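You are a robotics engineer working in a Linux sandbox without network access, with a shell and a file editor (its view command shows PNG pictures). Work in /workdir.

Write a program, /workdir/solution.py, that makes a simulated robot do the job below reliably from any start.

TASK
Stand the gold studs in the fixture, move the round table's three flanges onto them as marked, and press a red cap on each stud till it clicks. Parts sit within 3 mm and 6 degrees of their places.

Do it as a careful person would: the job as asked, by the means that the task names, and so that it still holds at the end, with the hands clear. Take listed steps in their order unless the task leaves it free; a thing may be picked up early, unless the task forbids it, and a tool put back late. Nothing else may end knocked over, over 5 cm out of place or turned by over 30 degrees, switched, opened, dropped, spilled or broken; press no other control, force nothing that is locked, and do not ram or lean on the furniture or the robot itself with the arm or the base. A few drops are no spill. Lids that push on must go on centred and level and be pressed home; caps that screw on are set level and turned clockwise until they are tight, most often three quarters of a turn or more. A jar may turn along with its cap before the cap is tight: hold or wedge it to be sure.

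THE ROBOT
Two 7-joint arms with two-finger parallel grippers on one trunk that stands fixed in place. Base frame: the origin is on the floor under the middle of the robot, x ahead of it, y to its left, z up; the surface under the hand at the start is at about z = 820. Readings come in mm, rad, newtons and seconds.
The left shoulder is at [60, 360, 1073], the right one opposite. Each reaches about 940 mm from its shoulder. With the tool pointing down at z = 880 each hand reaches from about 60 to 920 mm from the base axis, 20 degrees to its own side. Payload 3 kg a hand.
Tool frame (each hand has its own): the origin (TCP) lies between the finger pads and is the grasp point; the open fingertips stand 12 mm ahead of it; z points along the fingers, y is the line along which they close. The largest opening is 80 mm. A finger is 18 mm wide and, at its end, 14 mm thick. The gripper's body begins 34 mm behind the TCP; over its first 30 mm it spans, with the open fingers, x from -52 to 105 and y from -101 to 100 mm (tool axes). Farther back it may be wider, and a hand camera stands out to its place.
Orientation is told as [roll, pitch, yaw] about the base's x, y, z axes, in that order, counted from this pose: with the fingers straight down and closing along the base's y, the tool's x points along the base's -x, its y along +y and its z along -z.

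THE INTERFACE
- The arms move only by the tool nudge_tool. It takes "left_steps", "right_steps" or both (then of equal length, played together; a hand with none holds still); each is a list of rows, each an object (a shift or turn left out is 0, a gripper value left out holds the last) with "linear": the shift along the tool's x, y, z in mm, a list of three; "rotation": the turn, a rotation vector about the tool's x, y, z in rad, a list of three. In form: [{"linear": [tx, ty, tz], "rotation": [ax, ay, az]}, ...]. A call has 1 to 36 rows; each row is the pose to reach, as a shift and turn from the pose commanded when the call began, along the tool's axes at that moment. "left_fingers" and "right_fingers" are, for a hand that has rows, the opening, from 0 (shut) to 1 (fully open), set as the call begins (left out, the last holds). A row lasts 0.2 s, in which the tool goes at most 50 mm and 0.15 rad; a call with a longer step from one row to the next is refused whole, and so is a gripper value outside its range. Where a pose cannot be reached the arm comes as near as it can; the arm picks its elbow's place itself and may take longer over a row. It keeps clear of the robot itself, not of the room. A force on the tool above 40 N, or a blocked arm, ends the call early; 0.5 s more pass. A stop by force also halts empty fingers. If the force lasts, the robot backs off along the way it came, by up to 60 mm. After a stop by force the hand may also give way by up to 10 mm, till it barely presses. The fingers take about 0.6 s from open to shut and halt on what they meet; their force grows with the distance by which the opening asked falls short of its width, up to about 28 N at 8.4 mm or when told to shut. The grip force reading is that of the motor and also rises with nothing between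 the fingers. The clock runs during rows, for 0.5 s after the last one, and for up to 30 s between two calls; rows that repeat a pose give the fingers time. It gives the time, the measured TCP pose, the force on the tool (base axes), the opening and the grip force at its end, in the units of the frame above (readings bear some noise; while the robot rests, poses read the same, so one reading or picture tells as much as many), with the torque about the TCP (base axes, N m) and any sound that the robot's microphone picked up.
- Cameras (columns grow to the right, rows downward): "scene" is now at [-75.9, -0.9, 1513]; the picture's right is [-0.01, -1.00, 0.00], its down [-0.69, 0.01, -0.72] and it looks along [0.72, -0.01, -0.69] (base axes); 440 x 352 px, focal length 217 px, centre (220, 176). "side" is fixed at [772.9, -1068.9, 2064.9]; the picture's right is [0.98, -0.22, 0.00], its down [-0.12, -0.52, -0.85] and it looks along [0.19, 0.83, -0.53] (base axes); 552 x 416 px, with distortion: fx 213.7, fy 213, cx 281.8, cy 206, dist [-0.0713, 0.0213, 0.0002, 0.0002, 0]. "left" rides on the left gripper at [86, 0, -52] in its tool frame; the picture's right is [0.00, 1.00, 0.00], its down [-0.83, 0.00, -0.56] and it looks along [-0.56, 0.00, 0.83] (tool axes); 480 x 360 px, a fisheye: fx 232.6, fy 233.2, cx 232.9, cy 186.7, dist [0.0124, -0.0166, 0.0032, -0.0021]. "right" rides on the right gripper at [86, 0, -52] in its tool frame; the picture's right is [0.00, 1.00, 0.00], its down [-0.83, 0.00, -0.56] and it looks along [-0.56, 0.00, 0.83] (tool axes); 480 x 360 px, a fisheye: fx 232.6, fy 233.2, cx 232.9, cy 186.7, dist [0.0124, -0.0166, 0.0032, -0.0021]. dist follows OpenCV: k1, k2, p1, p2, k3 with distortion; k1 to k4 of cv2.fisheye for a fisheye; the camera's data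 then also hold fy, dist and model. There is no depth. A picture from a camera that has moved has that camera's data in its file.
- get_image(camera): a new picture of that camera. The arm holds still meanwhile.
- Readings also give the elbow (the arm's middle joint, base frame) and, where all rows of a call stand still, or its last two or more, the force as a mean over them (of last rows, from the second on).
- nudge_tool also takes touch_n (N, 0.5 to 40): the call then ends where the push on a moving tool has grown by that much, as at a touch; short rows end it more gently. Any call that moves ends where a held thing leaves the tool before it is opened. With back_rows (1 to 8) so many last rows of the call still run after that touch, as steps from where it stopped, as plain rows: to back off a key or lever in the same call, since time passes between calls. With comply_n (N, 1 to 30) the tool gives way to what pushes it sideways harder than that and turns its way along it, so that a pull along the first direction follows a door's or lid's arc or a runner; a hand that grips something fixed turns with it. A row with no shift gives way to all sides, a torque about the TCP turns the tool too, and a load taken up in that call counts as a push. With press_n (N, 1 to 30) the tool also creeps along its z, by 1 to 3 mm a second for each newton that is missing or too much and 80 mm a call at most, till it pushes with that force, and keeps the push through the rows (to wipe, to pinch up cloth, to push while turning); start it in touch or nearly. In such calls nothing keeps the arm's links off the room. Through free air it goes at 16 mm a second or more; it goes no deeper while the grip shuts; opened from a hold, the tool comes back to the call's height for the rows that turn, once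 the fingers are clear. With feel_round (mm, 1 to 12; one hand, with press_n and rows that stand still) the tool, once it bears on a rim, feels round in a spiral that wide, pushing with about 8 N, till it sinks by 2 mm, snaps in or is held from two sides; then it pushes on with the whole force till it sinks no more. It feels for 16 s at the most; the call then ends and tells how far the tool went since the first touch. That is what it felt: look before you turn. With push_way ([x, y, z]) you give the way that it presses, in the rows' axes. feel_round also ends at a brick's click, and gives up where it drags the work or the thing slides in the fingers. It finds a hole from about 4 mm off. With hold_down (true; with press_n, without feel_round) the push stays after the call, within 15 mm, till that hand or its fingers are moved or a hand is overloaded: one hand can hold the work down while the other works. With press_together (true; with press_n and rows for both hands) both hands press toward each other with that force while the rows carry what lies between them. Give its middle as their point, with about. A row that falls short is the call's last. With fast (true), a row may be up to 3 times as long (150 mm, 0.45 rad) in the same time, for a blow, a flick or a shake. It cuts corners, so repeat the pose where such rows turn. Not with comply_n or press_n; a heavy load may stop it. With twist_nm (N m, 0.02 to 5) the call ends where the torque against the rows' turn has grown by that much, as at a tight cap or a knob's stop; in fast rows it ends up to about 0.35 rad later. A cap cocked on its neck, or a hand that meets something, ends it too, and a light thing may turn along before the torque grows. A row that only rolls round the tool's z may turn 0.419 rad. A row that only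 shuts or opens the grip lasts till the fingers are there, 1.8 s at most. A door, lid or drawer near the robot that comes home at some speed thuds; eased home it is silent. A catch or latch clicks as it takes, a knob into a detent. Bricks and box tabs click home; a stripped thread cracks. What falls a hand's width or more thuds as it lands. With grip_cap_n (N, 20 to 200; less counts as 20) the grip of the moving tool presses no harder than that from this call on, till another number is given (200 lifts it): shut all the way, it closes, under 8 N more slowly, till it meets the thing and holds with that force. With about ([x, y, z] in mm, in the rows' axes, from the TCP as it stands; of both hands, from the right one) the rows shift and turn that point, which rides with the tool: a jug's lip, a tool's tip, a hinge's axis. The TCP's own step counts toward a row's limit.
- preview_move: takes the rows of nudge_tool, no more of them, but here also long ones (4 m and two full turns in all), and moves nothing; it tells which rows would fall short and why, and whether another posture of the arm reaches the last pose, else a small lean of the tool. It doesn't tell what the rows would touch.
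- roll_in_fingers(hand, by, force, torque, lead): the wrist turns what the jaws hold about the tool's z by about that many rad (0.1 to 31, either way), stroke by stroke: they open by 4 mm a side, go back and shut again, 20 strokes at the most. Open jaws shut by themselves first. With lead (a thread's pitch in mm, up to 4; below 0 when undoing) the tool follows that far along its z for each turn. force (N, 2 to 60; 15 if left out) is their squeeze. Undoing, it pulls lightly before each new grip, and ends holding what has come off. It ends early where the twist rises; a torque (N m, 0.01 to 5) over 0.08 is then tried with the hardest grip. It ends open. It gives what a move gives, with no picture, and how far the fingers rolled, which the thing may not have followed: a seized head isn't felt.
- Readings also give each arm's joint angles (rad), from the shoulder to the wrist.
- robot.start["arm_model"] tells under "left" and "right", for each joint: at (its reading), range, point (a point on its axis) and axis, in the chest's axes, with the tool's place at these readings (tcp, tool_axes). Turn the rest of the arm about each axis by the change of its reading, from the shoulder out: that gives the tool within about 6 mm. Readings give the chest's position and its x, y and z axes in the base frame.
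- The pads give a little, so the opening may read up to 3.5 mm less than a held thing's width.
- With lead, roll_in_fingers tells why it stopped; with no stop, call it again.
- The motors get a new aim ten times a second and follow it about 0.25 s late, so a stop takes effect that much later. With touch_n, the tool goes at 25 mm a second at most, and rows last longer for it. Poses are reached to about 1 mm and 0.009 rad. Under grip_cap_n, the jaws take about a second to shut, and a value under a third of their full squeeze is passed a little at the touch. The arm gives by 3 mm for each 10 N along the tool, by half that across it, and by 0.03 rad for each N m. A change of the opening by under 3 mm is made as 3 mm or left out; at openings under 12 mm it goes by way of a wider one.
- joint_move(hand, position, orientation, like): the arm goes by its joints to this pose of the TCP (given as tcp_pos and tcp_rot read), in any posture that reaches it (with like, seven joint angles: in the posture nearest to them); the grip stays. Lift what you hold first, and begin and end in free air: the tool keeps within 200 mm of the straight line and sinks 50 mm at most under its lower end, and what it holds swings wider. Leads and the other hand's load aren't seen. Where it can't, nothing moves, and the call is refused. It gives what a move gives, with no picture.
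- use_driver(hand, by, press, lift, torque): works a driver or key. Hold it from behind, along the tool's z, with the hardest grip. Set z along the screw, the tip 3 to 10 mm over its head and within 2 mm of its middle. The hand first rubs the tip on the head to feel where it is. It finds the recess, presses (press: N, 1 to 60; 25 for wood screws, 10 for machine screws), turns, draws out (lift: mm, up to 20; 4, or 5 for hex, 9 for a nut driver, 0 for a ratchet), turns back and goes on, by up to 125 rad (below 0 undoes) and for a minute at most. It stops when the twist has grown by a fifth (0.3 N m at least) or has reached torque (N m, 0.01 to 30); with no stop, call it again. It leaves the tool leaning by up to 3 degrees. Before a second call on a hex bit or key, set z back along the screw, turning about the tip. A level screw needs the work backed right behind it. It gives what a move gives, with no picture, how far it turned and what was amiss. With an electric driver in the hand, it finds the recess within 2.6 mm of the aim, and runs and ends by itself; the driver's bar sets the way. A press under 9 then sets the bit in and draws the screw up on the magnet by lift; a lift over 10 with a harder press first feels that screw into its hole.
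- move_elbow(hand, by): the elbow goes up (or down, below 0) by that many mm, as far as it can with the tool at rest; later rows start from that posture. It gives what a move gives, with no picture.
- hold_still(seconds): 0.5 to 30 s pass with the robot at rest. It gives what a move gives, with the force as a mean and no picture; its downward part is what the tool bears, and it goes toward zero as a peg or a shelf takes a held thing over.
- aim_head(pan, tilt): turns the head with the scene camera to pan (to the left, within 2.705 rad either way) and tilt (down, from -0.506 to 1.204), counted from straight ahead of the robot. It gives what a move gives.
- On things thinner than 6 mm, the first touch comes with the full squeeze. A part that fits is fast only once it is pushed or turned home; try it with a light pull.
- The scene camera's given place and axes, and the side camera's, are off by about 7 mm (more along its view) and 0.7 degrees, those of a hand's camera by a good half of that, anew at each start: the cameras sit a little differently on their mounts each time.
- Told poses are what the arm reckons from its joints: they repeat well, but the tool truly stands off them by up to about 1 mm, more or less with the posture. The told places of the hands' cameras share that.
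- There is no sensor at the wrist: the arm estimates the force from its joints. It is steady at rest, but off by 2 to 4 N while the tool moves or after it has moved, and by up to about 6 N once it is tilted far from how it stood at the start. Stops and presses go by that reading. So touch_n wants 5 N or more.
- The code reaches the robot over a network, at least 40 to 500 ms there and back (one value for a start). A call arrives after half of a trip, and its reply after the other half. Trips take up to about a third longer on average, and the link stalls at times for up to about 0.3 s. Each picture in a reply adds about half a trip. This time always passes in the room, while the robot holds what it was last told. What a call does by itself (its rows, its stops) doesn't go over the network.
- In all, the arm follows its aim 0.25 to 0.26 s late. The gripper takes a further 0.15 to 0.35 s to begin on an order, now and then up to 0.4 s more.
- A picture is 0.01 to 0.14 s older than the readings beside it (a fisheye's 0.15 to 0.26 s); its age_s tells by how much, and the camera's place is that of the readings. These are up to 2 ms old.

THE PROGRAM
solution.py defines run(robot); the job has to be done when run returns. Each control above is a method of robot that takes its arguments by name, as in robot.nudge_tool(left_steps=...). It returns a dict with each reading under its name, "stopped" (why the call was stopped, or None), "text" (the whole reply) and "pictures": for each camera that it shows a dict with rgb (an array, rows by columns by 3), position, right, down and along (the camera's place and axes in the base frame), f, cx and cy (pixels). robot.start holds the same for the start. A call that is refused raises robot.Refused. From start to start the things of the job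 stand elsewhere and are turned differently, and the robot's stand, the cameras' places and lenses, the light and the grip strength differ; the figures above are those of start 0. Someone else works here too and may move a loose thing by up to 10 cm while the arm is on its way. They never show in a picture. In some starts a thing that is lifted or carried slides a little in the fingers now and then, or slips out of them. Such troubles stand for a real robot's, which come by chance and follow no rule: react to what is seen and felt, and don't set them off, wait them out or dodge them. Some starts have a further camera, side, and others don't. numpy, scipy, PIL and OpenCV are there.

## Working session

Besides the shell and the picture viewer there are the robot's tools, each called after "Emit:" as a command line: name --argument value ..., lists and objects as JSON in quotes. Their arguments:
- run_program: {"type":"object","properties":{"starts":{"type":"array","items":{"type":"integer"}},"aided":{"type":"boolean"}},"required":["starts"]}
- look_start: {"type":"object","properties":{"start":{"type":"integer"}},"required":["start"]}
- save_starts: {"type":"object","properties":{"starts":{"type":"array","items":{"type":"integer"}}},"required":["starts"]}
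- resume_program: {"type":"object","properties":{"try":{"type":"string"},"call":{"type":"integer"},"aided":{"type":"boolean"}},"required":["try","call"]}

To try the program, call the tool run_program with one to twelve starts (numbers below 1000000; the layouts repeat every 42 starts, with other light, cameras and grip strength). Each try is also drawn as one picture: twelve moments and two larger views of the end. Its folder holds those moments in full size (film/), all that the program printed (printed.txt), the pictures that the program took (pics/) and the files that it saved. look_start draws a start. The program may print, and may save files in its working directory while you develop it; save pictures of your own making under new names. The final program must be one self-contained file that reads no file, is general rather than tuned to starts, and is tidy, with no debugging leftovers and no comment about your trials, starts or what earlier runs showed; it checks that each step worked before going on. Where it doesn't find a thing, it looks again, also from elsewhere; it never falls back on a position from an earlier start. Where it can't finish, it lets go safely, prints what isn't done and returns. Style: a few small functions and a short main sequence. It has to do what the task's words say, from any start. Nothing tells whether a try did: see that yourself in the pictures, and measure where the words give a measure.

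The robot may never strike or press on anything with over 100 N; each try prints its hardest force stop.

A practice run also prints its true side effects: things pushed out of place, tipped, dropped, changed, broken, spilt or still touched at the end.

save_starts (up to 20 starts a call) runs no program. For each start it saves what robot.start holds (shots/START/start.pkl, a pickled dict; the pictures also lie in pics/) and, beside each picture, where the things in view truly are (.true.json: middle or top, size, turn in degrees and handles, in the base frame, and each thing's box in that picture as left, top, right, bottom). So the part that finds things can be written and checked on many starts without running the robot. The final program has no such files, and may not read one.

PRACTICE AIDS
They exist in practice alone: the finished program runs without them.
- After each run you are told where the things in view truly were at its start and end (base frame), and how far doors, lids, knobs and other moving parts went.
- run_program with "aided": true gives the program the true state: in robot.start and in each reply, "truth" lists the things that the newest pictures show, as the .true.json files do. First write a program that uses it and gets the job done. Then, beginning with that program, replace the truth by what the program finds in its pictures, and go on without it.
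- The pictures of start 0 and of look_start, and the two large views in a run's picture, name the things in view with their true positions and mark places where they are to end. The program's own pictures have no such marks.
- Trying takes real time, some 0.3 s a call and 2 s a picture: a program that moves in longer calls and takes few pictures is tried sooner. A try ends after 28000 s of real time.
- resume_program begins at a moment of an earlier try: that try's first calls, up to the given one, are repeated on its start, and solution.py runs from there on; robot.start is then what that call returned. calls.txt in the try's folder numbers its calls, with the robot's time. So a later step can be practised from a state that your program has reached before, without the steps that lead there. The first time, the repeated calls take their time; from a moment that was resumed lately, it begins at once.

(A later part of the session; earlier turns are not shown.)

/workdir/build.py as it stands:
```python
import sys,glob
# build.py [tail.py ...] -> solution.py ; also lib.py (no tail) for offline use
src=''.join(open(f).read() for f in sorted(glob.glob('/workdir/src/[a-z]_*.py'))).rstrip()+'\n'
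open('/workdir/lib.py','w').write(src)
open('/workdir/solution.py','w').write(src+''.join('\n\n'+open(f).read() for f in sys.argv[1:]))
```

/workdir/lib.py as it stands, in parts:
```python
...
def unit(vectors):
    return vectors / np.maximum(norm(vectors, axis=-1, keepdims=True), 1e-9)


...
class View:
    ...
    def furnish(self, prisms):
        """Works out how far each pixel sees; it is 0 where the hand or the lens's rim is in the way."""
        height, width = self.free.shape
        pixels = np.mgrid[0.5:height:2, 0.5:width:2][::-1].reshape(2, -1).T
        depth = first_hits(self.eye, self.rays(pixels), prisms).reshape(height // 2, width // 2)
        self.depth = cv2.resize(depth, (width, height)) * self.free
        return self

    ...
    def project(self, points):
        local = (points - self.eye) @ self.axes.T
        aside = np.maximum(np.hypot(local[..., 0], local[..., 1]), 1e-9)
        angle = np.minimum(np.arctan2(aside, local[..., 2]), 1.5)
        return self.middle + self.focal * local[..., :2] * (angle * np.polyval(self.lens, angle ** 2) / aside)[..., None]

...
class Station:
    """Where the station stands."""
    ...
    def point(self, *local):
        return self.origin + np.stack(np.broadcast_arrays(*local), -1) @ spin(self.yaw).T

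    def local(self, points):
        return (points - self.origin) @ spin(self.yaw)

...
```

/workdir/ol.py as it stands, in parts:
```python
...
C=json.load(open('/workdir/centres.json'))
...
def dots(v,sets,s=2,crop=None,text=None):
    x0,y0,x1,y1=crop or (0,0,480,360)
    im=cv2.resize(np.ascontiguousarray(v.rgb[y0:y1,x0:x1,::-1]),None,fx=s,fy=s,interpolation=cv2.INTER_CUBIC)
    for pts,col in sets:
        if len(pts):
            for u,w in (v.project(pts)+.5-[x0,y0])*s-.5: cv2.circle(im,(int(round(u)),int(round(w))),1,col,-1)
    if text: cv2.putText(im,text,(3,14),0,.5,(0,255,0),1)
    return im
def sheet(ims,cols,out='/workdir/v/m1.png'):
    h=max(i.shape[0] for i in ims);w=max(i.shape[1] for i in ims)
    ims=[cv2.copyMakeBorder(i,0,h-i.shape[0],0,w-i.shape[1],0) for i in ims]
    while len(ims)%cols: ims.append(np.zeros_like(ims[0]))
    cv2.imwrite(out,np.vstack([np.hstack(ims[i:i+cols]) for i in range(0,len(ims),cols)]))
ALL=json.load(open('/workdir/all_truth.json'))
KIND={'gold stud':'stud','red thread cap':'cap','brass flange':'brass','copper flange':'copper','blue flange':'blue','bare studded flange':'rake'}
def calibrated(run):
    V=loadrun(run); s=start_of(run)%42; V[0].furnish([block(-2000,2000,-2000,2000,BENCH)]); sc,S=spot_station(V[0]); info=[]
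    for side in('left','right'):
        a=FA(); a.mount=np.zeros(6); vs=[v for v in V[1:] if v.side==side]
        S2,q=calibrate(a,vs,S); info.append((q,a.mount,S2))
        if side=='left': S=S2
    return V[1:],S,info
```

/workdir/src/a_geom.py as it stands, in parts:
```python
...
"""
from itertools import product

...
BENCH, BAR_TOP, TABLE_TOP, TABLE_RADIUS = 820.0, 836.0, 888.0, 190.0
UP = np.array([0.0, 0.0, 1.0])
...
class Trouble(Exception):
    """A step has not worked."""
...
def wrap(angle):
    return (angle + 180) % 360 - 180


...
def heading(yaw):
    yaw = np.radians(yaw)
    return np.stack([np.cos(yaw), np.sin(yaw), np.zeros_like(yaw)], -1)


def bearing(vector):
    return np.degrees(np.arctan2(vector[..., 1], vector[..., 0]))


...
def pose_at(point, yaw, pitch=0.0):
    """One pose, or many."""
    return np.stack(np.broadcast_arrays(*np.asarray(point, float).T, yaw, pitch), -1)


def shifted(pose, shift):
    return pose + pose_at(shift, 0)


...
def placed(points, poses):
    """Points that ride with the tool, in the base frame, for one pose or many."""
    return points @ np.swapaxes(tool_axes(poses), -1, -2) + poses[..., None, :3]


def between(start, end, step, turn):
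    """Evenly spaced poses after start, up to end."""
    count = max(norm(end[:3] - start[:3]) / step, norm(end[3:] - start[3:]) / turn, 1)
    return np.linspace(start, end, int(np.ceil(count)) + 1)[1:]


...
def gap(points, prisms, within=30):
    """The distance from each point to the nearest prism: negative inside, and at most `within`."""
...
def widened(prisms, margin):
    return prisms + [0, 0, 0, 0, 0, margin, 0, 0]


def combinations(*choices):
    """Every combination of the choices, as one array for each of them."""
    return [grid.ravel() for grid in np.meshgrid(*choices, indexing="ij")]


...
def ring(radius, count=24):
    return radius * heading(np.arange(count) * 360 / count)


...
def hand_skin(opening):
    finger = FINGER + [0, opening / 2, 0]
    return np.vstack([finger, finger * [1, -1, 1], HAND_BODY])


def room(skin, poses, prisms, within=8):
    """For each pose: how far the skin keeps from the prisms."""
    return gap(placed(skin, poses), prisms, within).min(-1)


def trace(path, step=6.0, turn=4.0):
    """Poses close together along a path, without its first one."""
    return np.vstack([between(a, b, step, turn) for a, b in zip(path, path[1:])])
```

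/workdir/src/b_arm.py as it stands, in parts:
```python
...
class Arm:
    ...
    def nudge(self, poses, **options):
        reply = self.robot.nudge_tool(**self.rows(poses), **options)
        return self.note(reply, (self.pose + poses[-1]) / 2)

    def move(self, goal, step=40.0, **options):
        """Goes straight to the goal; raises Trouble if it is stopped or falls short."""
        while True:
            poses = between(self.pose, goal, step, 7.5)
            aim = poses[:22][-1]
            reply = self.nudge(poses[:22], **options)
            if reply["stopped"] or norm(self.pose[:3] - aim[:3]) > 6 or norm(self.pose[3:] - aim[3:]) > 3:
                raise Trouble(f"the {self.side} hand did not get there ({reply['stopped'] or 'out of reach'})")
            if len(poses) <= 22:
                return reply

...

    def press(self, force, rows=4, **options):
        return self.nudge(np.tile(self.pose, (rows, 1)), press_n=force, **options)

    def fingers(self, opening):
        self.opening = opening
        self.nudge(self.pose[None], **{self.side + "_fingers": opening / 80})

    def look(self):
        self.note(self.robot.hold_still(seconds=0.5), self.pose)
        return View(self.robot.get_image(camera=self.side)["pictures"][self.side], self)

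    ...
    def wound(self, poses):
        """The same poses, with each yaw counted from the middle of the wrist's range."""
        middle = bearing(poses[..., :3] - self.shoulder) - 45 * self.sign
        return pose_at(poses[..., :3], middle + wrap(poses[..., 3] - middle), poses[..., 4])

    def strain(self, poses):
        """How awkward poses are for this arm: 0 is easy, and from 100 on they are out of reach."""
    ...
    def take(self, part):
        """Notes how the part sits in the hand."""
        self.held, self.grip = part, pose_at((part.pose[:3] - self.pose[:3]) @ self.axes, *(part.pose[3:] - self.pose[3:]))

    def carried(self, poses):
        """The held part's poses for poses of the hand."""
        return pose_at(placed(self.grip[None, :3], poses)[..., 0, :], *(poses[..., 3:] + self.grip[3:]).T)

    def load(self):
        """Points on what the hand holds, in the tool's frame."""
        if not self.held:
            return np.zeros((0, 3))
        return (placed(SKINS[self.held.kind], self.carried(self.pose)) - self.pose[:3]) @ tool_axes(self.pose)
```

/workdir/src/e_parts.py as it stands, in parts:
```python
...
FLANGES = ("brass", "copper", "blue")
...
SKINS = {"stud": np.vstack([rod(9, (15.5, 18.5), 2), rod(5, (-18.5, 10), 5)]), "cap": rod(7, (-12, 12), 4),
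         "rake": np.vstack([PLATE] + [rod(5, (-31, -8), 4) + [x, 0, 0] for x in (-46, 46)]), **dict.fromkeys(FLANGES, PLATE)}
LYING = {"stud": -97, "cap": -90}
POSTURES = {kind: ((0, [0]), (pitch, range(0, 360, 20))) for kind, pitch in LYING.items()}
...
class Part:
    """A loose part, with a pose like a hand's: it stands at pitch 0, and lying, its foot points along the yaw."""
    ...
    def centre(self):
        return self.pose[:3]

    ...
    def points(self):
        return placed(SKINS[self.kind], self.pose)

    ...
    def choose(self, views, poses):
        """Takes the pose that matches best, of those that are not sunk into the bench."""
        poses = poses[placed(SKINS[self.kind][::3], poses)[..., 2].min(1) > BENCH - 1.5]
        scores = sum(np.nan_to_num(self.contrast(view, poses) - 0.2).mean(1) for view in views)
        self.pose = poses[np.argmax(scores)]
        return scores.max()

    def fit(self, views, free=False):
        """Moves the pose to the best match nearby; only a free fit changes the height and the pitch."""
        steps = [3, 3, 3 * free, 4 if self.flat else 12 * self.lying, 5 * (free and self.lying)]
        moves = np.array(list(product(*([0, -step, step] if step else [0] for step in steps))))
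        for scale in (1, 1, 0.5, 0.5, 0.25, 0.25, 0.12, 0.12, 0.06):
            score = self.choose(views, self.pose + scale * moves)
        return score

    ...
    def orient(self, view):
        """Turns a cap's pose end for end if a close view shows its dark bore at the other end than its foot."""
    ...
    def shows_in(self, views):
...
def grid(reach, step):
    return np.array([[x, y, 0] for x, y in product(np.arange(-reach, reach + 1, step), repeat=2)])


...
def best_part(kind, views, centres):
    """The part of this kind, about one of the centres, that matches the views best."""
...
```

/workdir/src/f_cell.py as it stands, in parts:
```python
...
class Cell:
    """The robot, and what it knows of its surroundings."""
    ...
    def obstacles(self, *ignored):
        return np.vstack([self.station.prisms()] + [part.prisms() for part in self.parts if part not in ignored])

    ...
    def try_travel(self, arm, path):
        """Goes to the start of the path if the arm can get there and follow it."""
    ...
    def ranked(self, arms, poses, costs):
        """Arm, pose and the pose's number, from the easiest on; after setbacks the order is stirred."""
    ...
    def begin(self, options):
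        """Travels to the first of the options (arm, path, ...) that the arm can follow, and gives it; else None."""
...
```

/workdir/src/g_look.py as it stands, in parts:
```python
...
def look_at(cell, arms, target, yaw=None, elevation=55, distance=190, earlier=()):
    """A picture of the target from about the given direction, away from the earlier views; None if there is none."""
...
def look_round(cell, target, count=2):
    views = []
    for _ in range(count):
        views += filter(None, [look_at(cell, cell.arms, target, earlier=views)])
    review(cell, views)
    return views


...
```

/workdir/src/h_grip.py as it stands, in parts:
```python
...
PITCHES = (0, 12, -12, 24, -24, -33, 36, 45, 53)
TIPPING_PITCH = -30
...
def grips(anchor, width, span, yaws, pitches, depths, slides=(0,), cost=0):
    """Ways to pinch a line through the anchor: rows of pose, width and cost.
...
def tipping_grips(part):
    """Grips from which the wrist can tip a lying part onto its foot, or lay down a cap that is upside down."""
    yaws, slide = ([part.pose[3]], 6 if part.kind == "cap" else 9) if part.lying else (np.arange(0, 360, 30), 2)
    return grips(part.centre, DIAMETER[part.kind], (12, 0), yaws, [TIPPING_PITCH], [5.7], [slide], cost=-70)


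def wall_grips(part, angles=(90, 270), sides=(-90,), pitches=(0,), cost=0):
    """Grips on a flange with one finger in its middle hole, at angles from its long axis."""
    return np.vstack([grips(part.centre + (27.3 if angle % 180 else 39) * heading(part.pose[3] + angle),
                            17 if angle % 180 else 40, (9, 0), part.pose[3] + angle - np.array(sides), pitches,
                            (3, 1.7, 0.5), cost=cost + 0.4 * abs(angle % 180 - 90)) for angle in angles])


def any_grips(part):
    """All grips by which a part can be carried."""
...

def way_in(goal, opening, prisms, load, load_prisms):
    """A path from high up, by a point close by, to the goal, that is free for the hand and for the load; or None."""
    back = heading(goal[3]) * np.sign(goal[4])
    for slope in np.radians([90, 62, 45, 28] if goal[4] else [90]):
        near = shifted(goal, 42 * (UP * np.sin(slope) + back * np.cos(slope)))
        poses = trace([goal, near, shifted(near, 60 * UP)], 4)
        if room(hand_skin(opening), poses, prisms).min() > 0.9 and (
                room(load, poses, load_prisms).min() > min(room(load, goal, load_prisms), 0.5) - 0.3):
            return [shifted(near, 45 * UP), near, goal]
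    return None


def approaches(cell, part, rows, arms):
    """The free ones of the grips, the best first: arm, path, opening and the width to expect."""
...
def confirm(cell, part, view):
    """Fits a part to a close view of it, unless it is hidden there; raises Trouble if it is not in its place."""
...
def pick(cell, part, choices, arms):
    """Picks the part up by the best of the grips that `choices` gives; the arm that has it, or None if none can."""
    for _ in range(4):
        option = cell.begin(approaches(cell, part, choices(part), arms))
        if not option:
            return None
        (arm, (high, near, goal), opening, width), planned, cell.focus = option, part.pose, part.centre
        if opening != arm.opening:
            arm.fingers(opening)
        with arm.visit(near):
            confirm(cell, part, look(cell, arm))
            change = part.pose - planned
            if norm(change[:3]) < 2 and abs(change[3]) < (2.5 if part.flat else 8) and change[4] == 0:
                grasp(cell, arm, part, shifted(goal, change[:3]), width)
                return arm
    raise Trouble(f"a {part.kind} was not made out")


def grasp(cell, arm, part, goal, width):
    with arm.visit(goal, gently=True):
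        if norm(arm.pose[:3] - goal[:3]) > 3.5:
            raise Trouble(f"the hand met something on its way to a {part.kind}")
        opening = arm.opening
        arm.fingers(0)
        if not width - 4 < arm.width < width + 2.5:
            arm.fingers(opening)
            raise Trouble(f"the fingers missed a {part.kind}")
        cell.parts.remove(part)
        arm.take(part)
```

```bash
cd /workdir; python - <<'E'
p='/workdir/src/b_arm.py'; s=open(p).read()
a=s.index('    def move(self'); b=s.index('    def press(self')
s=s[:a]+'''    def move(self, goal, step=40.0):
        """Goes straight to the goal; raises Trouble if it is stopped, falls short or loses what it holds."""
        while True:
            poses = between(self.pose, goal, step, 7.5)
            aim = poses[:22][-1]
            stopped = self.nudge(poses[:22])["stopped"]
            if stopped or norm(self.pose[:3] - aim[:3]) > 6 or norm(self.pose[3:] - aim[3:]) > 3:
                raise Trouble(f"the {self.side} hand did not get there ({stopped or 'out of reach'})")
            if self.held and self.width < 4:
                raise Trouble(f"a {self.held.kind} has slipped out")
            if len(poses) <= 22:
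                return

    def feel(self, goal, step=4.0, force=7):
        """Goes slowly toward the goal; tells whether it touched something on the way."""
        step = max(step, norm(goal[:3] - self.pose[:3]) / 35)
        return bool(self.nudge(between(self.pose, goal, step, 3), touch_n=force)["stopped"])

    @contextmanager
    def visit(self, goal, **options):
        """Feels its way to the goal, and in the end comes back the same way, whatever has happened."""
        start = self.pose
        try:
            yield self.feel(goal, **options)
        finally:
            for _ in range(2):
                if not self.nudge(between(self.pose, start, 12, 5))["stopped"]:
                    break

'''+s[b:]
open(p,'w').write(s)
p='/workdir/src/a_geom.py'; s=open(p).read()
s=s.replace("from itertools import product","from contextlib import ExitStack, contextmanager\nfrom itertools import product")
open(p,'w').write(s)
p='/workdir/src/e_parts.py'; s=open(p).read()
s=s.replace('LYING = {"stud": -97, "cap": -90}','DIAMETER, LYING = {"stud": 10, "cap": 14}, {"stud": -97, "cap": -90}')
open(p,'w').write(s)
p='/workdir/src/h_grip.py'; s=open(p).read()
s=s.replace('''        with arm.visit(near):
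            confirm(cell, part, look(cell, arm))
            change = part.pose - planned
            if norm(change[:3]) < 2 and abs(change[3]) < (2.5 if part.flat else 8) and change[4] == 0:
                grasp(cell, arm, part, shifted(goal, change[:3]), width)
                return arm
''','''        arm.move(near)
        confirm(cell, part, look(cell, arm))
        change = part.pose - planned
        if norm(change[:3]) < 2 and abs(change[3]) < (2.5 if part.flat else 8) and change[4] == 0:
            grasp(cell, arm, part, shifted(goal, change[:3]), width)
            return arm
''').replace("arm.visit(goal, gently=True)","arm.visit(goal)").replace("(arm, (high, near, goal), opening, width)","(arm, (_, near, goal), opening, width)")
open(p,'w').write(s)
E
cat > src/i_put.py <<'E'


# ---------------------------------------------------------------- putting down

def resting(arm, centres, yaws, pitch):
    """Poses of the hand that set the held part on the bench at these places."""
    poses = pose_at(centres, yaws, pitch)
    poses[:, :2] -= (arm.carried(poses) - poses)[:, :2]
    lowest = min(placed(arm.load(), poses[0])[:, 2].min() - 0.3, placed(hand_skin(0), poses[0])[:, 2].min() - 1.2)
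    return shifted(poses, (BENCH - lowest) * UP)


def release(cell, arm):
    part = arm.held
    part.pose, arm.held, cell.focus = arm.carried(arm.pose), None, arm.pose[:3]
    arm.fingers(min(arm.width + 15, 80))
    cell.parts.append(part)
    return part


def put_down(cell, arm, poses, costs):
    """Sets the held part down from the best free one of the poses, and checks that it rests there."""
    prisms, skin = widened(cell.obstacles()[1:], 4), np.vstack([hand_skin(arm.width + 15), arm.load()])
    free = room(skin, poses, prisms, 2) > 1
    paths = (way_in(pose, arm.width + 15, prisms, arm.load(), prisms) for _, pose, _ in cell.ranked([arm], poses[free], costs[free]))
    option = cell.begin((arm, path) for path in paths if path)
    if not option:
        raise Trouble(f"there is no place for a {arm.held.kind}")
    _, near, goal = option[1]
    arm.move(near)
    with arm.visit(goal, step=3.5, force=6):
        part = release(cell, arm)
    part.pose[4] = LYING[part.kind] if part.lying else 0
    part.pose[2] += BENCH - part.points()[:, 2].min()
    confirm(cell, part, look(cell, arm))


def tipped_pitch(arm):
    """The pitch at which the hand sets its part down: on its foot, if the grip allows that."""
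    part, pitch = arm.carried(arm.pose), arm.pose[4]
    if arm.held.flat or abs(pitch - TIPPING_PITCH) > 1.5 or abs(part[4]) < 45:
        return pitch
    return min(pitch - part[4] - 7, 60) if part[4] < 0 and abs(wrap(arm.grip[3])) < 25 else pitch + 83 * (part[4] > 135)


def set_aside(cell, arm):
    """Puts the held part on the free bench before the fixture: standing ones in rows, others in the open."""
    x, y, yaws = combinations([-430, -385, -340], np.arange(-500, 230, 22), np.arange(0, 360, 30))
    places, kind = cell.station.point(x, y, 830), arm.held.kind
    poses = resting(arm, places, yaws, tipped_pitch(arm))
    parts, space = arm.carried(poses), gap(places, cell.obstacles()[1:], 130)
    costs = cell.left.strain(pose_at(places, -70)) + 0.02 * norm(places - arm.pose[:3], axis=1)
    if kind in POSTURES and abs(parts[0, 4]) < 45:
        costs += 0.6 * (x + 430) + 500 * (space < 33)
    elif kind in POSTURES:
        next_grips = pose_at(places + 6 * UP, parts[:, 3], TIPPING_PITCH)
        blocked = room(hand_skin(30), next_grips, cell.obstacles()[1:], 6) < 5
        costs += 0.4 * (130 - space) + 80 * blocked + np.minimum(*(other.strain(next_grips) for other in cell.arms))
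    else:
        costs += 0.8 * (130 - space) + (kind == "rake") * 0.1 * abs(places[:, 1])
    put_down(cell, arm, poses, costs)


def tidy(cell, part):
    """Brings a part to the free bench, or one step nearer to standing there; tells whether it could be gripped."""
    arm = pick(cell, part, any_grips, cell.arms)
    if arm and part.kind == "cap" and not part.standing:
        examine(cell, arm)
    if arm:
        set_aside(cell, arm)
    return bool(arm)


def examine(cell, arm):
    """Looks at how the part sits in the hand."""
    part, view = arm.held, arm.look().furnish(cell.station.prisms()[:1])
    part.pose = arm.carried(arm.pose)
    part.fit([view])
    part.orient(view)
    arm.take(part)
    return part.shows_in([view])
E
cat > src/j_rake.py <<'E'


# ---------------------------------------------------------------- raking parts out from under the round table

RAKE_PLACE, RAKE_LEVELS, RAKE_OVER = (-180, -940, 823), (828.5, 834.5), 841.5
RAKE_YAWS, RAKE_PITCHES = np.arange(-75, 76, 15), (35, 45, 53)


def rake_hands(rakes, turns, pitches):
    """Poses of a hand that holds the rake by its rear stud; with no turn, the fingers point along the rake."""
    return pose_at(rakes[..., :3] - 46 * heading(rakes[..., 3]) + 21 * UP, rakes[..., 3] + 180 + turns, pitches)


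def rake_grips(rake, turns, pitches, costs, ends=(0, 180)):
    hands = np.vstack([rake_hands(rake.pose + [0, 0, 0, end, 0], turns, pitches) for end in ends])
    return np.c_[hands, np.full(len(hands), 10), np.resize(costs + 10 * (abs(turns) < 25), len(hands))]


def find_rake(cell):
    """Looks for the spare studded flange, which serves as a rake, where it was last or where it belongs."""
    place = cell.rake.centre if cell.rake else cell.station.point(*RAKE_PLACE)
    cell.parts, views = [part for part in cell.parts if part is not cell.rake], []
    for _ in range(4):
        views += filter(None, [look_at(cell, cell.arms, place * [1, 1, 0] + 823 * UP, None, 65, 200, views)])
        if len(views) > 1:
            rake = best_part("rake", views, grid(120, 6) + [*place[:2], 823])
            if rake.shows_in(views):
                if cell.rake and abs(wrap(rake.pose[3] - cell.rake.pose[3])) > 90:
                    rake.pose[3] += 180
                cell.rake, cell.parts = rake, cell.parts + [rake]
                return
    raise Trouble("the spare flange was not found")


def fetch_rake(cell):
    if cell.rake not in cell.parts:
        find_rake(cell)
    if cell.rake_home is None:
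        cell.rake_home = cell.rake.pose.copy()
    if not rake_is_out(cell):
        turns, pitches = combinations(RAKE_YAWS, (15, 25) + RAKE_PITCHES)
        if not pick(cell, cell.rake, lambda rake: rake_grips(rake, turns, pitches, 0.2 * pitches), [cell.right]):
            raise Trouble("the spare flange is out of reach")
        set_aside(cell, cell.right)


def rake_is_out(cell):
    return cell.rake_home is not None and norm([*(cell.rake.pose - cell.rake_home)[:3], wrap(cell.rake.pose - cell.rake_home)[3]]) > 15


def return_rake(cell):
    fetch_rake(cell)
    arm, home = cell.right, Part("rake", cell.rake_home)
    turns, pitches = combinations(RAKE_YAWS, (15, 25) + RAKE_PITCHES)
    there = rake_grips(home, turns, pitches, 0.2 * pitches)[:, :5]
    costs = 2 * arm.strain(there) + 500 * (room(hand_skin(25), there, cell.obstacles(cell.rake)[1:]) < 7)
    if pick(cell, cell.rake, lambda rake: rake_grips(rake, turns, pitches, 0.2 * pitches) + np.outer(costs, np.arange(7) == 6), [arm]):
        offsets, turns = np.vstack([ring(0, 1), ring(8, 6)] * 3), np.repeat([0, -5, 5], 7)
        poses = resting(arm, home.centre + offsets, home.pose[3] - arm.grip[3] + turns, arm.pose[4])
        put_down(cell, arm, poses, norm(offsets, axis=1) + abs(turns))
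    elif not pick(cell, cell.rake, lambda rake: rake_grips(rake, turns, pitches, 0.2 * pitches), cell.arms) or set_aside(
            cell, next(arm for arm in cell.arms if arm.held)):
        raise Trouble("the spare flange is out of reach")


def openness(cell, points):
    """How well the fingers get at places near the round table."""
    beside = gap(points * [1, 1, 0] + 832 * UP, cell.station.prisms()[4:], 40)
    return np.minimum(np.minimum(norm((points - cell.station.origin)[..., :2], axis=-1) - TABLE_RADIUS, 2 * (beside - 20)), 25)


def strokes(cell, part):
    """Straight pushes with a side of the rake: the rake's first pose, the grip's turn and pitch, the shift, and the gain."""
    prisms = cell.obstacles(part, cell.rake)
    wide, plate = widened(prisms[1:], 2.5), SKINS["rake"]
    way, normal, along, lean, level = combinations(np.arange(0, 360, 10), (61, -61, 119, -119), (-9, 0, 9), (0, -12, 12), RAKE_LEVELS)
    facing, side = heading(way + lean), heading(way + lean - 90 * np.sign(normal) * np.sign(90 - abs(normal)))
    slack = 4.5 + ((part.centre - part.points()) @ facing.T).max(0)
    rakes = pose_at(part.centre - (35.5 + slack)[:, None] * facing - (20 + along)[:, None] * side, way + lean - normal)
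    rakes[:, 2] = level
    useful = openness(cell, part.centre + 20 * heading(way)) > openness(cell, part.centre) + 1
    useful &= (level - 2 < part.points()[:, 2].max()) & (room(plate, rakes, wide, 2) > 1)
    k, turn, pitch = (values.astype(int) for values in combinations(np.flatnonzero(useful), RAKE_YAWS, RAKE_PITCHES))
    foot, found = part.points()[part.points()[:, 2] < part.centre[2]] + UP, []
    for length in range(0, 170, 10):
        shift = length * heading(way[k])
        there, moved = shifted(rakes[k], shift), np.maximum(length - 5, 0) * heading(way[k])
        free = gap(foot + moved[:, None], prisms, 4).min(1) > min(gap(foot, prisms).min(), 0.5) - 0.3
        free[free] = room(plate, there[free], wide, 2) > 1
        free[free] = room(hand_skin(10), rake_hands(there, turn, pitch)[free], wide, 2) > 1
        k, turn, pitch = k[free], turn[free], pitch[free]
        gain = openness(cell, part.centre + moved[free]) - openness(cell, part.centre)
        cost = 0.05 * length + 0.3 * abs(lean[k]) + 0.3 * abs(along[k]) + 2 * (level[k] - RAKE_LEVELS[0]) + 5 * (abs(turn) < 25)
        found.append(np.c_[rakes[k], turn, pitch, shift[free], cost - gain][gain > 5])
        if not len(k):
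            break
    return np.vstack(found)


def rake_way(cell, part, rake, turn, pitch):
    """The rake's way in to its first pose: down beside the round table, in under it, and down again; or None."""
    prisms = widened(cell.obstacles(cell.rake)[1:], 2.5)
    outward = bearing(rake[:3] - cell.station.origin)
    for early, swing in product((0, 12, 24), (0, 20, -20, 40, -40, 60, -60)):
        out, lifted = heading(outward + swing), pose_at([*rake[:2], RAKE_OVER], rake[3])
        path = [shifted(lifted, 130 * out + 80 * UP), shifted(lifted, 130 * out), shifted(lifted, early * out), rake]
        poses = trace(path, 5)
        if room(SKINS["rake"], poses, prisms, 2).min() > 1 and room(hand_skin(10), rake_hands(poses, turn, pitch), prisms, 2).min() > 1:
            return path
    return None


def rake_plans(cell, part):
    """The strokes that have a way in, the best first: arm, the rake's path, and the grip's turn and pitch."""
    rows = strokes(cell, part)
    for arm, _, k in cell.ranked(cell.arms, rake_hands(rows[:, :5], rows[:, 5], rows[:, 6]), rows[:, 10])[:400]:
        rake, (turn, pitch), shift = rows[k, :5], rows[k, 5:7], rows[k, 7:10]
        path = rake_way(cell, part, rake, turn, pitch)
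        if path and arm.strain(rake_hands(np.array(path), turn, pitch)).max() < 90:
            yield arm, np.array(path + [shifted(rake, shift)]), turn, pitch


def rake_out(cell, part):
    """Draws a part some way out from under the round table; tells whether there was a stroke for it."""
    cell.focus = part.centre
    for arm, path, turn, pitch in islice(rake_plans(cell, part), 12):
        hands = rake_hands(path, turn, pitch)
        hands[:, 3] = arm.wound(hands[-2])[3]
        if pick(cell, cell.rake, lambda rake: rake_grips(rake, np.array([turn]), pitch, 0), [arm]):
            if cell.try_travel(arm, hands):
                with ExitStack() as way_back:
                    any(way_back.enter_context(arm.visit(pose, step=5, force=9)) for pose in hands[1:])
            set_aside(cell, arm)
            cell.parts.remove(part)
            cell.focus = part.centre + path[-1, :3] - path[-2, :3]
            look_round(cell, cell.focus)
            return True
    return False
E
sed -i 's/from itertools import product/from itertools import islice, product/' src/a_geom.py
python build.py
cat > sim0.py <<'E'
# offline world from truth
from ol import *
class FakeRobot:
    start={**{s+'_tcp_pos':np.array([400,480*g,1080.]) for s,g in(('left',1),('right',-1))},**{s+'_tcp_rot':[0,0,0] for s in('left','right')},**{s+'_grip_width':80 for s in('left','right')}}
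def world(s):
    c=Cell(FakeRobot()); c.station=Station(np.array([*C[str(s)],0.]),0.)
    for t in ALL[str(s)]:
        k=KIND[t['name']]; ce=np.array(t['centre'],float)
        if k in FLANGES: pose=pose_at(ce,t['yaw'])
        elif t['tilt']<45: pose=pose_at(ce+[0,0,.5*(ce[2]==838)],0)
        elif k=='cap': pose=pose_at(ce,t['yaw']-90,-t['tilt'])
        else: pose=pose_at(ce,t['yaw']+90,-97)
        c.parts.append(Part(k,pose))
    return c
E
cat > t_grasp.py <<'E'
from sim0 import *
import sys
hard={}
for s in range(42):
    c=world(s); t=time.time(); out=[]
    while True:
        n=0
        for p in c.all('stud','cap'):
            o=next(approaches(c,p,any_grips(p),c.arms),None)
            if o: c.parts.remove(p); n+=1; out.append(('T' if o[1][-1][4]==-30 else '%d'%o[1][-1][4])+o[0].side[0])
        if not n: break
    fl=[]
    for p in c.all(*FLANGES):
        o=next(approaches(c,p,any_grips(p),c.arms),None)
        fl.append('NONE' if not o else '%d/w%d/s%d'%(o[1][-1][4],o[3],o[0].strain(o[1][-1])))
    print(s,C[str(s)],'%.0fs'%(time.time()-t),' '.join(fl),'|',' ; '.join('%s%s (%d,%d,%d) r%d y%d'%(p.kind,'L'*p.lying,*c.station.local(p.centre),norm(c.station.local(p.centre)[:2]),p.pose[3]) for p in c.all('stud','cap')),flush=True)
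E
python t_grasp.py
```

```text
Traceback (most recent call last):
  File "/workdir/t_grasp.py", line 16, in <module>
    print(s,C[str(s)],'%.0fs'%(time.time()-t),' '.join(fl),'|',' ; '.join('%s%s (%d,%d,%d) r%d y%d'%(p.kind,'L'*p.lying,*c.station.local(p.centre),norm(c.station.local(p.centre)[:2]),p.pose[3]) for p in c.all('stud','cap')),flush=True)
                                                               ~~~~~~~~~~^^^^^^^^^^^^^^^^^^^^^^^^^^^^^^^^^^^^^^^^^^^^^^^^^^^^^^^^^^^^^^^^^^^^^^^^^^^^^^^^^^^^^^^^^^^^^^^^^^^^^^^^^^^^^^^^^^^^^^^^^^^^^^^^^^^^^^^^^^^^^^^^^^^^^^
  File "/workdir/t_grasp.py", line 16, in <genexpr>
    print(s,C[str(s)],'%.0fs'%(time.time()-t),' '.join(fl),'|',' ; '.join('%s%s (%d,%d,%d) r%d y%d'%(p.kind,'L'*p.lying,*c.station.local(p.centre),norm(c.station.local(p.centre)[:2]),p.pose[3]) for p in c.all('stud','cap')),flush=True)
                                                                                                            ~~~^~~~~~~~
TypeError: can't multiply sequence by non-int of type 'numpy.bool'
```

```bash
cd /workdir; sed -i "s/'L'\*p.lying/'L'*int(p.lying)/" t_grasp.py; time python t_grasp.py
```

```text
0 [815.0, 275.0] 6s 0/w17/s0 0/w17/s3 0/w17/s0 | capL (-212,-168,831) r270 y-183 ; capL (-102,-340,827) r354 y-61 ; capL (-89,-185,827) r205 y-23
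1 [765.0, 225.0] 5s 0/w17/s0 0/w17/s0 0/w17/s0 | studL (-187,-98,827) r211 y191 ; capL (-113,-327,827) r345 y-109
2 [815.0, 375.0] 6s -12/w17/s56 0/w40/s17 0/w17/s0 | stud (-146,-46,838) r153 y0 ; capL (-263,-178,827) r317 y-221 ; capL (-83,-229,830) r243 y-44
3 [715, 175] 7s 0/w17/s0 0/w17/s0 0/w17/s0 | capL (-160,-50,827) r167 y85 ; capL (-160,-324,827) r361 y-197 ; capL (-90,-332,827) r343 y-166 ; stud (-102,-90,838) r136 y0
4 [865.0, 325.0] 7s NONE NONE 0/w17/s0 | stud (-144,-24,838) r145 y0 ; capL (-166,-130,827) r210 y-264 ; capL (-95,-276,827) r291 y52
5 [865.0, 175.0] 6s -12/w17/s0 -12/w17/s55 0/w17/s0 | capL (-145,-144,827) r204 y-200
6 [765, 175] 6s 0/w17/s0 0/w17/s0 0/w17/s0 | capL (-123,-92,827) r153 y-187 ; capL (-244,-285,827) r375 y-234
7 [865, 275] 7s -12/w17/s72 -12/w17/s32 0/w17/s0 | stud (-160,-82,838) r179 y0 ; stud (-95,-99,838) r137 y0
8 [765.0, 125.0] 6s 0/w17/s74 0/w17/s0 0/w17/s0 | stud (-101,-93,838) r137 y0 ; capL (-183,-92,827) r204 y-50
9 [865.0, 325.0] 7s NONE NONE 0/w17/s0 | stud (-157,-9,838) r157 y0 ; capL (-106,-163,827) r194 y-237
10 [865, 275] 4s NONE -12/w17/s4 0/w17/s0 | studL (-187,-157,827) r244 y-10 ; capL (-84,-179,827) r197 y-49
11 [865.0, 175.0] 6s NONE 0/w40/s22 0/w17/s0 | capL (-155,-119,827) r195 y-163
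12 [715, 275] 9s 0/w17/s0 0/w17/s0 0/w17/s0 | stud (-133,-176,841) r220 y0 ; stud (-97,-141,838) r171 y0 ; capL (-90,-254,827) r269 y-10 ; capL (-138,-106,827) r174 y-76 ; capL (-169,18,827) r170 y-246
13 [865.0, 175.0] 6s -12/w17/s75 -12/w17/s23 0/w17/s0 | 
14 [815.0, 75.0] 6s -12/w17/s86 0/w17/s21 0/w17/s0 | stud (-125,-74,838) r145 y0 ; capL (-181,-441,827) r476 y-239 ; capL (-163,-176,827) r239 y-210 ; capL (-97,-293,827) r308 y-86 ; studL (-88,-266,827) r280 y86
15 [865.0, 125.0] 7s NONE -12/w17/s52 0/w17/s0 | stud (-91,-148,838) r173 y0
16 [865.0, 225.0] 8s 0/w17/s0 -12/w17/s0 0/w17/s0 | stud (-129,-77,838) r150 y0 ; capL (-93,-223,827) r241 y-104 ; capL (-171,-399,827) r434 y-39
17 [765.0, 225.0] 6s 0/w17/s0 0/w17/s0 0/w17/s0 | studL (-94,-215,827) r234 y106 ; capL (-117,-142,827) r183 y63
18 [865.0, 225.0] 7s NONE -12/w17/s96 0/w17/s0 | stud (-138,-87,838) r163 y0 ; studL (-93,-212,827) r231 y269
19 [765.0, 325.0] 7s 0/w17/s0 0/w17/s0 0/w17/s0 | capL (-129,-134,827) r186 y83 ; stud (-108,-69,838) r128 y0
20 [765, 275] 6s 0/w17/s13 0/w17/s0 0/w17/s0 | studL (-183,-136,827) r228 y-31 ; capL (-154,-394,827) r423 y51 ; capL (-102,-323,827) r338 y-152 ; capL (-133,-119,827) r178 y-145
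21 [815.0, 275.0] 11s -12/w17/s53 -12/w17/s0 0/w17/s0 | stud (-132,-82,838) r155 y0 ; stud (-226,-176,838) r286 y0 ; capL (-78,-267,827) r278 y-205 ; capL (-179,-364,827) r405 y-125 ; stud (-124,-32,838) r128 y0
22 [815.0, 275.0] 8s 0/w17/s0 0/w17/s0 0/w17/s0 | stud (-174,-76,838) r189 y0 ; capL (-92,-248,827) r264 y5
23 [915.0, 275.0] 7s NONE NONE 0/w17/s0 | stud (-160,-35,838) r163 y0 ; capL (-177,-375,827) r414 y89
24 [765.0, 225.0] 6s -12/w17/s0 0/w17/s0 0/w17/s0 | stud (-133,-68,838) r149 y0 ; studL (-93,-217,827) r236 y241
25 [765, 325] 5s 0/w17/s0 0/w17/s0 0/w17/s0 | studL (-100,-215,827) r237 y92
26 [865, 325] 7s 0/w40/s52 -12/w17/s57 0/w17/s0 | stud (-89,-200,838) r218 y0 ; capL (-150,-66,827) r163 y8 ; capL (-131,-139,827) r191 y-78
27 [815.0, 175.0] 9s NONE 0/w17/s0 0/w17/s0 | stud (-147,-59,838) r158 y0 ; stud (-136,-172,841) r219 y0 ; capL (-91,-274,827) r288 y-217
28 [815.0, 275.0] 6s 0/w17/s0 0/w17/s0 0/w17/s0 | 
29 [715, 275] 6s 0/w17/s0 0/w17/s0 0/w17/s0 | stud (-87,-214,838) r231 y0
30 [915.0, 125.0] 9s NONE NONE 0/w17/s0 | stud (-115,-113,838) r161 y0 ; stud (-110,-56,838) r123 y0
31 [865, 325] 7s NONE -12/w17/s49 0/w17/s0 | studL (-165,-324,827) r363 y32 ; stud (-105,-122,838) r160 y0 ; capL (-85,-198,827) r215 y-53 ; capL (-150,-114,827) r188 y-162
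32 [715, 275] 6s 0/w17/s0 0/w17/s0 0/w17/s0 | 
33 [865.0, 225.0] 6s NONE -12/w17/s27 0/w17/s0 | capL (-180,-156,827) r238 y-255 ; capL (-94,-279,827) r294 y-89
34 [715.0, 175.0] 6s 0/w17/s0 0/w17/s0 0/w17/s0 | 
35 [765.0, 325.0] 6s 0/w17/s0 0/w17/s0 0/w17/s0 | capL (-118,-114,827) r164 y37
36 [815.0, 125.0] 5s NONE -12/w17/s0 0/w17/s0 | studL (-89,-267,827) r281 y-46 ; capL (-140,-52,827) r149 y-252 ; capL (-91,-329,827) r341 y-7
37 [915.0, 225.0] 6s NONE NONE 0/w17/s10 | stud (-137,-157,838) r208 y0 ; studL (-79,-274,827) r285 y180
38 [915.0, 325.0] 8s NONE NONE 0/w17/s0 | stud (-121,-89,838) r150 y0 ; capL (-167,-330,827) r369 y-31 ; capL (-88,-212,827) r229 y16
39 [815, 275] 8s 0/w17/s0 0/w17/s0 0/w17/s0 | stud (-152,-92,838) r177 y0
40 [815, 275] 9s 0/w17/s17 0/w17/s9 0/w17/s0 | stud (-87,-121,838) r149 y0 ; capL (-172,-114,827) r206 y-165 ; capL (-122,-121,827) r171 y87 ; stud (-115,-38,838) r121 y0
41 [815, 275] 7s -12/w17/s53 -12/w17/s25 0/w17/s0 | capL (-145,-98,827) r175 y-32 ; capL (-212,-151,831) r260 y90 ; stud (-89,-107,838) r139 y0
real	4m41.382s
user	4m19.189s
sys	0m21.587s
```

```bash
cd /workdir; python - <<'E'
p='/workdir/src/h_grip.py'; s=open(p).read()
a=s.index('def wall_grips'); b=s.index('def way_in')
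s=s[:a]+'''def wall_grips(part, angles=(90, 270), sides=(-90,), pitches=(0,)):
    """Grips on a flange with one finger in its middle hole, at angles from its long axis."""
    return np.vstack([grips(part.centre + 3 * UP + (27.3 if angle % 180 else 39) * heading(part.pose[3] + angle),
                            17 if angle % 180 else 40, (9, 0), part.pose[3] + angle - np.array(sides), pitches,
                            (7.2, 6, 4.7, 3.5), cost=0.4 * abs(angle % 180 - 90)) for angle in angles])


def any_grips(part):
    """All grips by which a part can be carried; a slanting one turns a lying part as the fingers shut."""
    if part.flat:
        return wall_grips(part, np.r_[0, 180, 62:119:14, 242:299:14], (90, -90), PITCHES)
    rows = [] if part.standing else [tipping_grips(part)]
    if not part.lying:
        return np.vstack(rows + [grips(part.centre, DIAMETER[part.kind], (0, 12), np.arange(0, 360, 15), PITCHES,
                                       (3.5, -3, -9, 10), (0, 4, -4, 8, -8))])
    for slant in range(-75, 91, 15):
        across = 2 * abs((part.points() - part.centre) @ heading(part.pose[3] + slant + 90)).max()
        rows.append(grips(part.centre, np.ceil(across / 4) * 4 if slant else DIAMETER[part.kind], (11 - abs(slant) / 22, 0),
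                          part.pose[3] + slant + np.r_[0, 180], PITCHES, (5.7, 3.5), np.arange(-9, 10, 3),
                          cost=min(abs(slant), 110 - abs(slant))))
    return np.vstack(rows)


'''+s[b:]
s=s.replace("if not width - 4 < arm.width < width + 2.5:","if not DIAMETER.get(part.kind, width) - 4 < arm.width < width + 2.5:")
open(p,'w').write(s)
p='/workdir/src/i_put.py'; s=open(p).read()
s=s.replace('''    part.pose = arm.carried(arm.pose)
    part.fit([view])
''','''    *centre, yaw, pitch = arm.carried(arm.pose)
    turns = np.arange(-6, 7) * (1 if part.flat else 10)
    part.choose([view], np.vstack([pose_at(centre + grid(6, 2), yaw + turn, pitch) for turn in turns]))
    part.fit([view])
''').replace('''if arm and part.kind == "cap" and not part.standing:''','''if arm and not part.standing:''')
open(p,'w').write(s)
E
python build.py; sed -i 's/for s in range(42):/for s in range(int(sys.argv[1]),42,2):/' t_grasp.py; export OMP_NUM_THREADS=1 OPENBLAS_NUM_THREADS=1; python t_grasp.py 0 > /tmp/g0 & python t_grasp.py 1 > /tmp/g1; wait; sort -n /tmp/g0 /tmp/g1
```

```text
0 [815.0, 275.0] 9s 0/w17/s0 -12/w17/s0 0/w17/s0 | capL (-212,-168,831) r270 y-183 ; capL (-102,-340,827) r354 y-61 ; capL (-89,-185,827) r205 y-23
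1 [765.0, 225.0] 8s 0/w17/s0 0/w17/s0 0/w17/s0 | studL (-187,-98,827) r211 y191
2 [815.0, 375.0] 9s 36/w17/s0 -12/w17/s0 0/w17/s0 | stud (-146,-46,838) r153 y0 ; capL (-83,-229,830) r243 y-44
3 [715, 175] 10s 0/w17/s0 0/w17/s0 0/w17/s0 | capL (-160,-50,827) r167 y85 ; stud (-102,-90,838) r136 y0
4 [865.0, 325.0] 9s 53/w17/s33 -33/w17/s25 0/w17/s0 | stud (-144,-24,838) r145 y0 ; capL (-95,-276,827) r291 y52
5 [865.0, 175.0] 9s -12/w17/s0 -24/w17/s0 0/w17/s0 | capL (-145,-144,827) r204 y-200
6 [765, 175] 9s 0/w17/s0 0/w17/s0 0/w17/s0 | capL (-123,-92,827) r153 y-187
7 [865, 275] 10s -33/w17/s0 -24/w17/s0 0/w17/s0 | stud (-160,-82,838) r179 y0 ; stud (-95,-99,838) r137 y0
8 [765.0, 125.0] 10s -24/w17/s0 0/w17/s0 0/w17/s0 | stud (-101,-93,838) r137 y0
9 [865.0, 325.0] 10s 45/w17/s0 -33/w17/s1 0/w17/s0 | stud (-157,-9,838) r157 y0 ; capL (-106,-163,827) r194 y-237
10 [865, 275] 9s 36/w17/s0 -12/w17/s4 0/w17/s0 | studL (-187,-157,827) r244 y-10 ; capL (-84,-179,827) r197 y-49
11 [865.0, 175.0] 8s 53/w17/s75 -12/w17/s3 0/w17/s0 | capL (-155,-119,827) r195 y-163
12 [715, 275] 11s 0/w17/s0 0/w17/s0 0/w17/s0 | stud (-97,-141,838) r171 y0 ; capL (-90,-254,827) r269 y-10 ; capL (-138,-106,827) r174 y-76 ; capL (-169,18,827) r170 y-246
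13 [865.0, 175.0] 7s 45/w17/s1 -24/w17/s0 0/w17/s0 | 
14 [815.0, 75.0] 11s -33/w17/s0 -12/w17/s0 0/w17/s0 | stud (-125,-74,838) r145 y0 ; capL (-163,-176,827) r239 y-210 ; capL (-97,-293,827) r308 y-86 ; studL (-88,-266,827) r280 y86
15 [865.0, 125.0] 9s 45/w40/s27 -24/w17/s0 0/w17/s0 | stud (-91,-148,838) r173 y0
16 [865.0, 225.0] 9s -12/w17/s0 -12/w17/s0 0/w17/s0 | stud (-129,-77,838) r150 y0 ; capL (-93,-223,827) r241 y-104
17 [765.0, 225.0] 9s 0/w17/s0 0/w17/s0 0/w17/s0 | studL (-94,-215,827) r234 y106 ; capL (-117,-142,827) r183 y63
18 [865.0, 225.0] 9s -33/w17/s87 53/w17/s6 0/w17/s0 | stud (-138,-87,838) r163 y0 ; studL (-93,-212,827) r231 y269
19 [765.0, 325.0] 9s 0/w17/s0 0/w17/s0 0/w17/s0 | capL (-129,-134,827) r186 y83 ; stud (-108,-69,838) r128 y0
20 [765, 275] 10s -12/w17/s0 0/w17/s0 0/w17/s0 | studL (-183,-136,827) r228 y-31 ; capL (-133,-119,827) r178 y-145
21 [815.0, 275.0] 11s -24/w17/s0 -12/w17/s0 0/w17/s0 | stud (-132,-82,838) r155 y0 ; capL (-78,-267,827) r278 y-205 ; stud (-124,-32,838) r128 y0
22 [815.0, 275.0] 10s 0/w17/s0 0/w17/s0 0/w17/s0 | stud (-174,-76,838) r189 y0 ; capL (-92,-248,827) r264 y5
23 [915.0, 275.0] 9s 45/w17/s38 36/w17/s0 0/w17/s0 | stud (-160,-35,838) r163 y0
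24 [765.0, 225.0] 9s -12/w17/s0 0/w17/s0 0/w17/s0 | stud (-133,-68,838) r149 y0 ; studL (-93,-217,827) r236 y241
25 [765, 325] 8s 0/w17/s0 0/w17/s0 0/w17/s0 | studL (-100,-215,827) r237 y92
26 [865, 325] 10s -24/w17/s0 -24/w17/s7 0/w17/s0 | capL (-150,-66,827) r163 y8 ; capL (-131,-139,827) r191 y-78
27 [815.0, 175.0] 9s 36/w17/s0 0/w17/s0 0/w17/s0 | stud (-147,-59,838) r158 y0 ; capL (-91,-274,827) r288 y-217
28 [815.0, 275.0] 8s 0/w17/s0 0/w17/s0 0/w17/s0 | 
29 [715, 275] 8s 0/w17/s0 0/w17/s0 0/w17/s0 | 
30 [915.0, 125.0] 10s 45/w40/s61 53/w17/s64 0/w17/s0 | stud (-115,-113,838) r161 y0 ; stud (-110,-56,838) r123 y0
31 [865, 325] 11s 45/w17/s3 -24/w17/s0 0/w17/s0 | studL (-165,-324,827) r363 y32 ; stud (-105,-122,838) r160 y0 ; capL (-85,-198,827) r215 y-53 ; capL (-150,-114,827) r188 y-162
32 [715, 275] 8s 0/w17/s0 0/w17/s0 0/w17/s0 | 
33 [865.0, 225.0] 10s 36/w17/s0 -24/w17/s0 0/w17/s0 | capL (-180,-156,827) r238 y-255 ; capL (-94,-279,827) r294 y-89
34 [715.0, 175.0] 7s 0/w17/s0 0/w17/s0 0/w17/s0 | 
35 [765.0, 325.0] 8s 0/w17/s0 0/w17/s0 0/w17/s0 | capL (-118,-114,827) r164 y37
36 [815.0, 125.0] 9s -33/w17/s56 -12/w17/s0 0/w17/s0 | studL (-89,-267,827) r281 y-46 ; capL (-140,-52,827) r149 y-252
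37 [915.0, 225.0] 8s 53/w17/s83 36/w17/s0 -12/w17/s0 | studL (-164,-344,827) r381 y-90 ; studL (-79,-274,827) r285 y180
38 [915.0, 325.0] 9s 45/w17/s23 53/w17/s5 0/w17/s0 | stud (-121,-89,838) r150 y0 ; capL (-88,-212,827) r229 y16
39 [815, 275] 9s 0/w17/s0 0/w17/s0 0/w17/s0 | stud (-152,-92,838) r177 y0
40 [815, 275] 11s -12/w17/s0 -12/w17/s0 0/w17/s0 | stud (-87,-121,838) r149 y0 ; capL (-122,-121,827) r171 y87 ; stud (-115,-38,838) r121 y0
41 [815, 275] 10s -24/w17/s0 -24/w17/s0 0/w17/s0 | capL (-145,-98,827) r175 y-32 ; capL (-212,-151,831) r260 y90 ; stud (-89,-107,838) r139 y0
```

```bash
cd /workdir; cat > t_x.py <<'E'
from ol import *
import lib
data=[]
for r in ['019_start3','019_start12','019_start21','019_start40','019_start18','019_start33']:
    V,S,info=calibrated(r)
    for v in V:
        S_=info[0][2] if v.side=='left' else info[1][2]
        data.append((v,S_))
pickle.dump(data,open('/tmp/data.pkl','wb'))
ims=[]
for v,S in data[:32]:
    c=S.point(-184,-240,868); d=norm(v.eye-c)
    u,w=v.project(c).round().astype(int)
    if d<260 and 45<u<435 and 45<w<290:
        pts=[(np.array([S.point(-184,-223,z) for z in(860,870,880,890)]),(0,255,0)),(np.array([S.point(-184,-284,z) for z in(860,870,880)]),(0,0,255))]
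        h=int(60*150/d); ims.append(cv2.resize(dots(v,pts,5,(max(u-h,0),max(w-h,0),u+h,w+h),text='el%d'%np.degrees(np.arcsin(unit(v.eye-c)[2]))),(400,400)))
sheet(ims[:12],4)
E
python t_x.py
```

```text
(no output)
```

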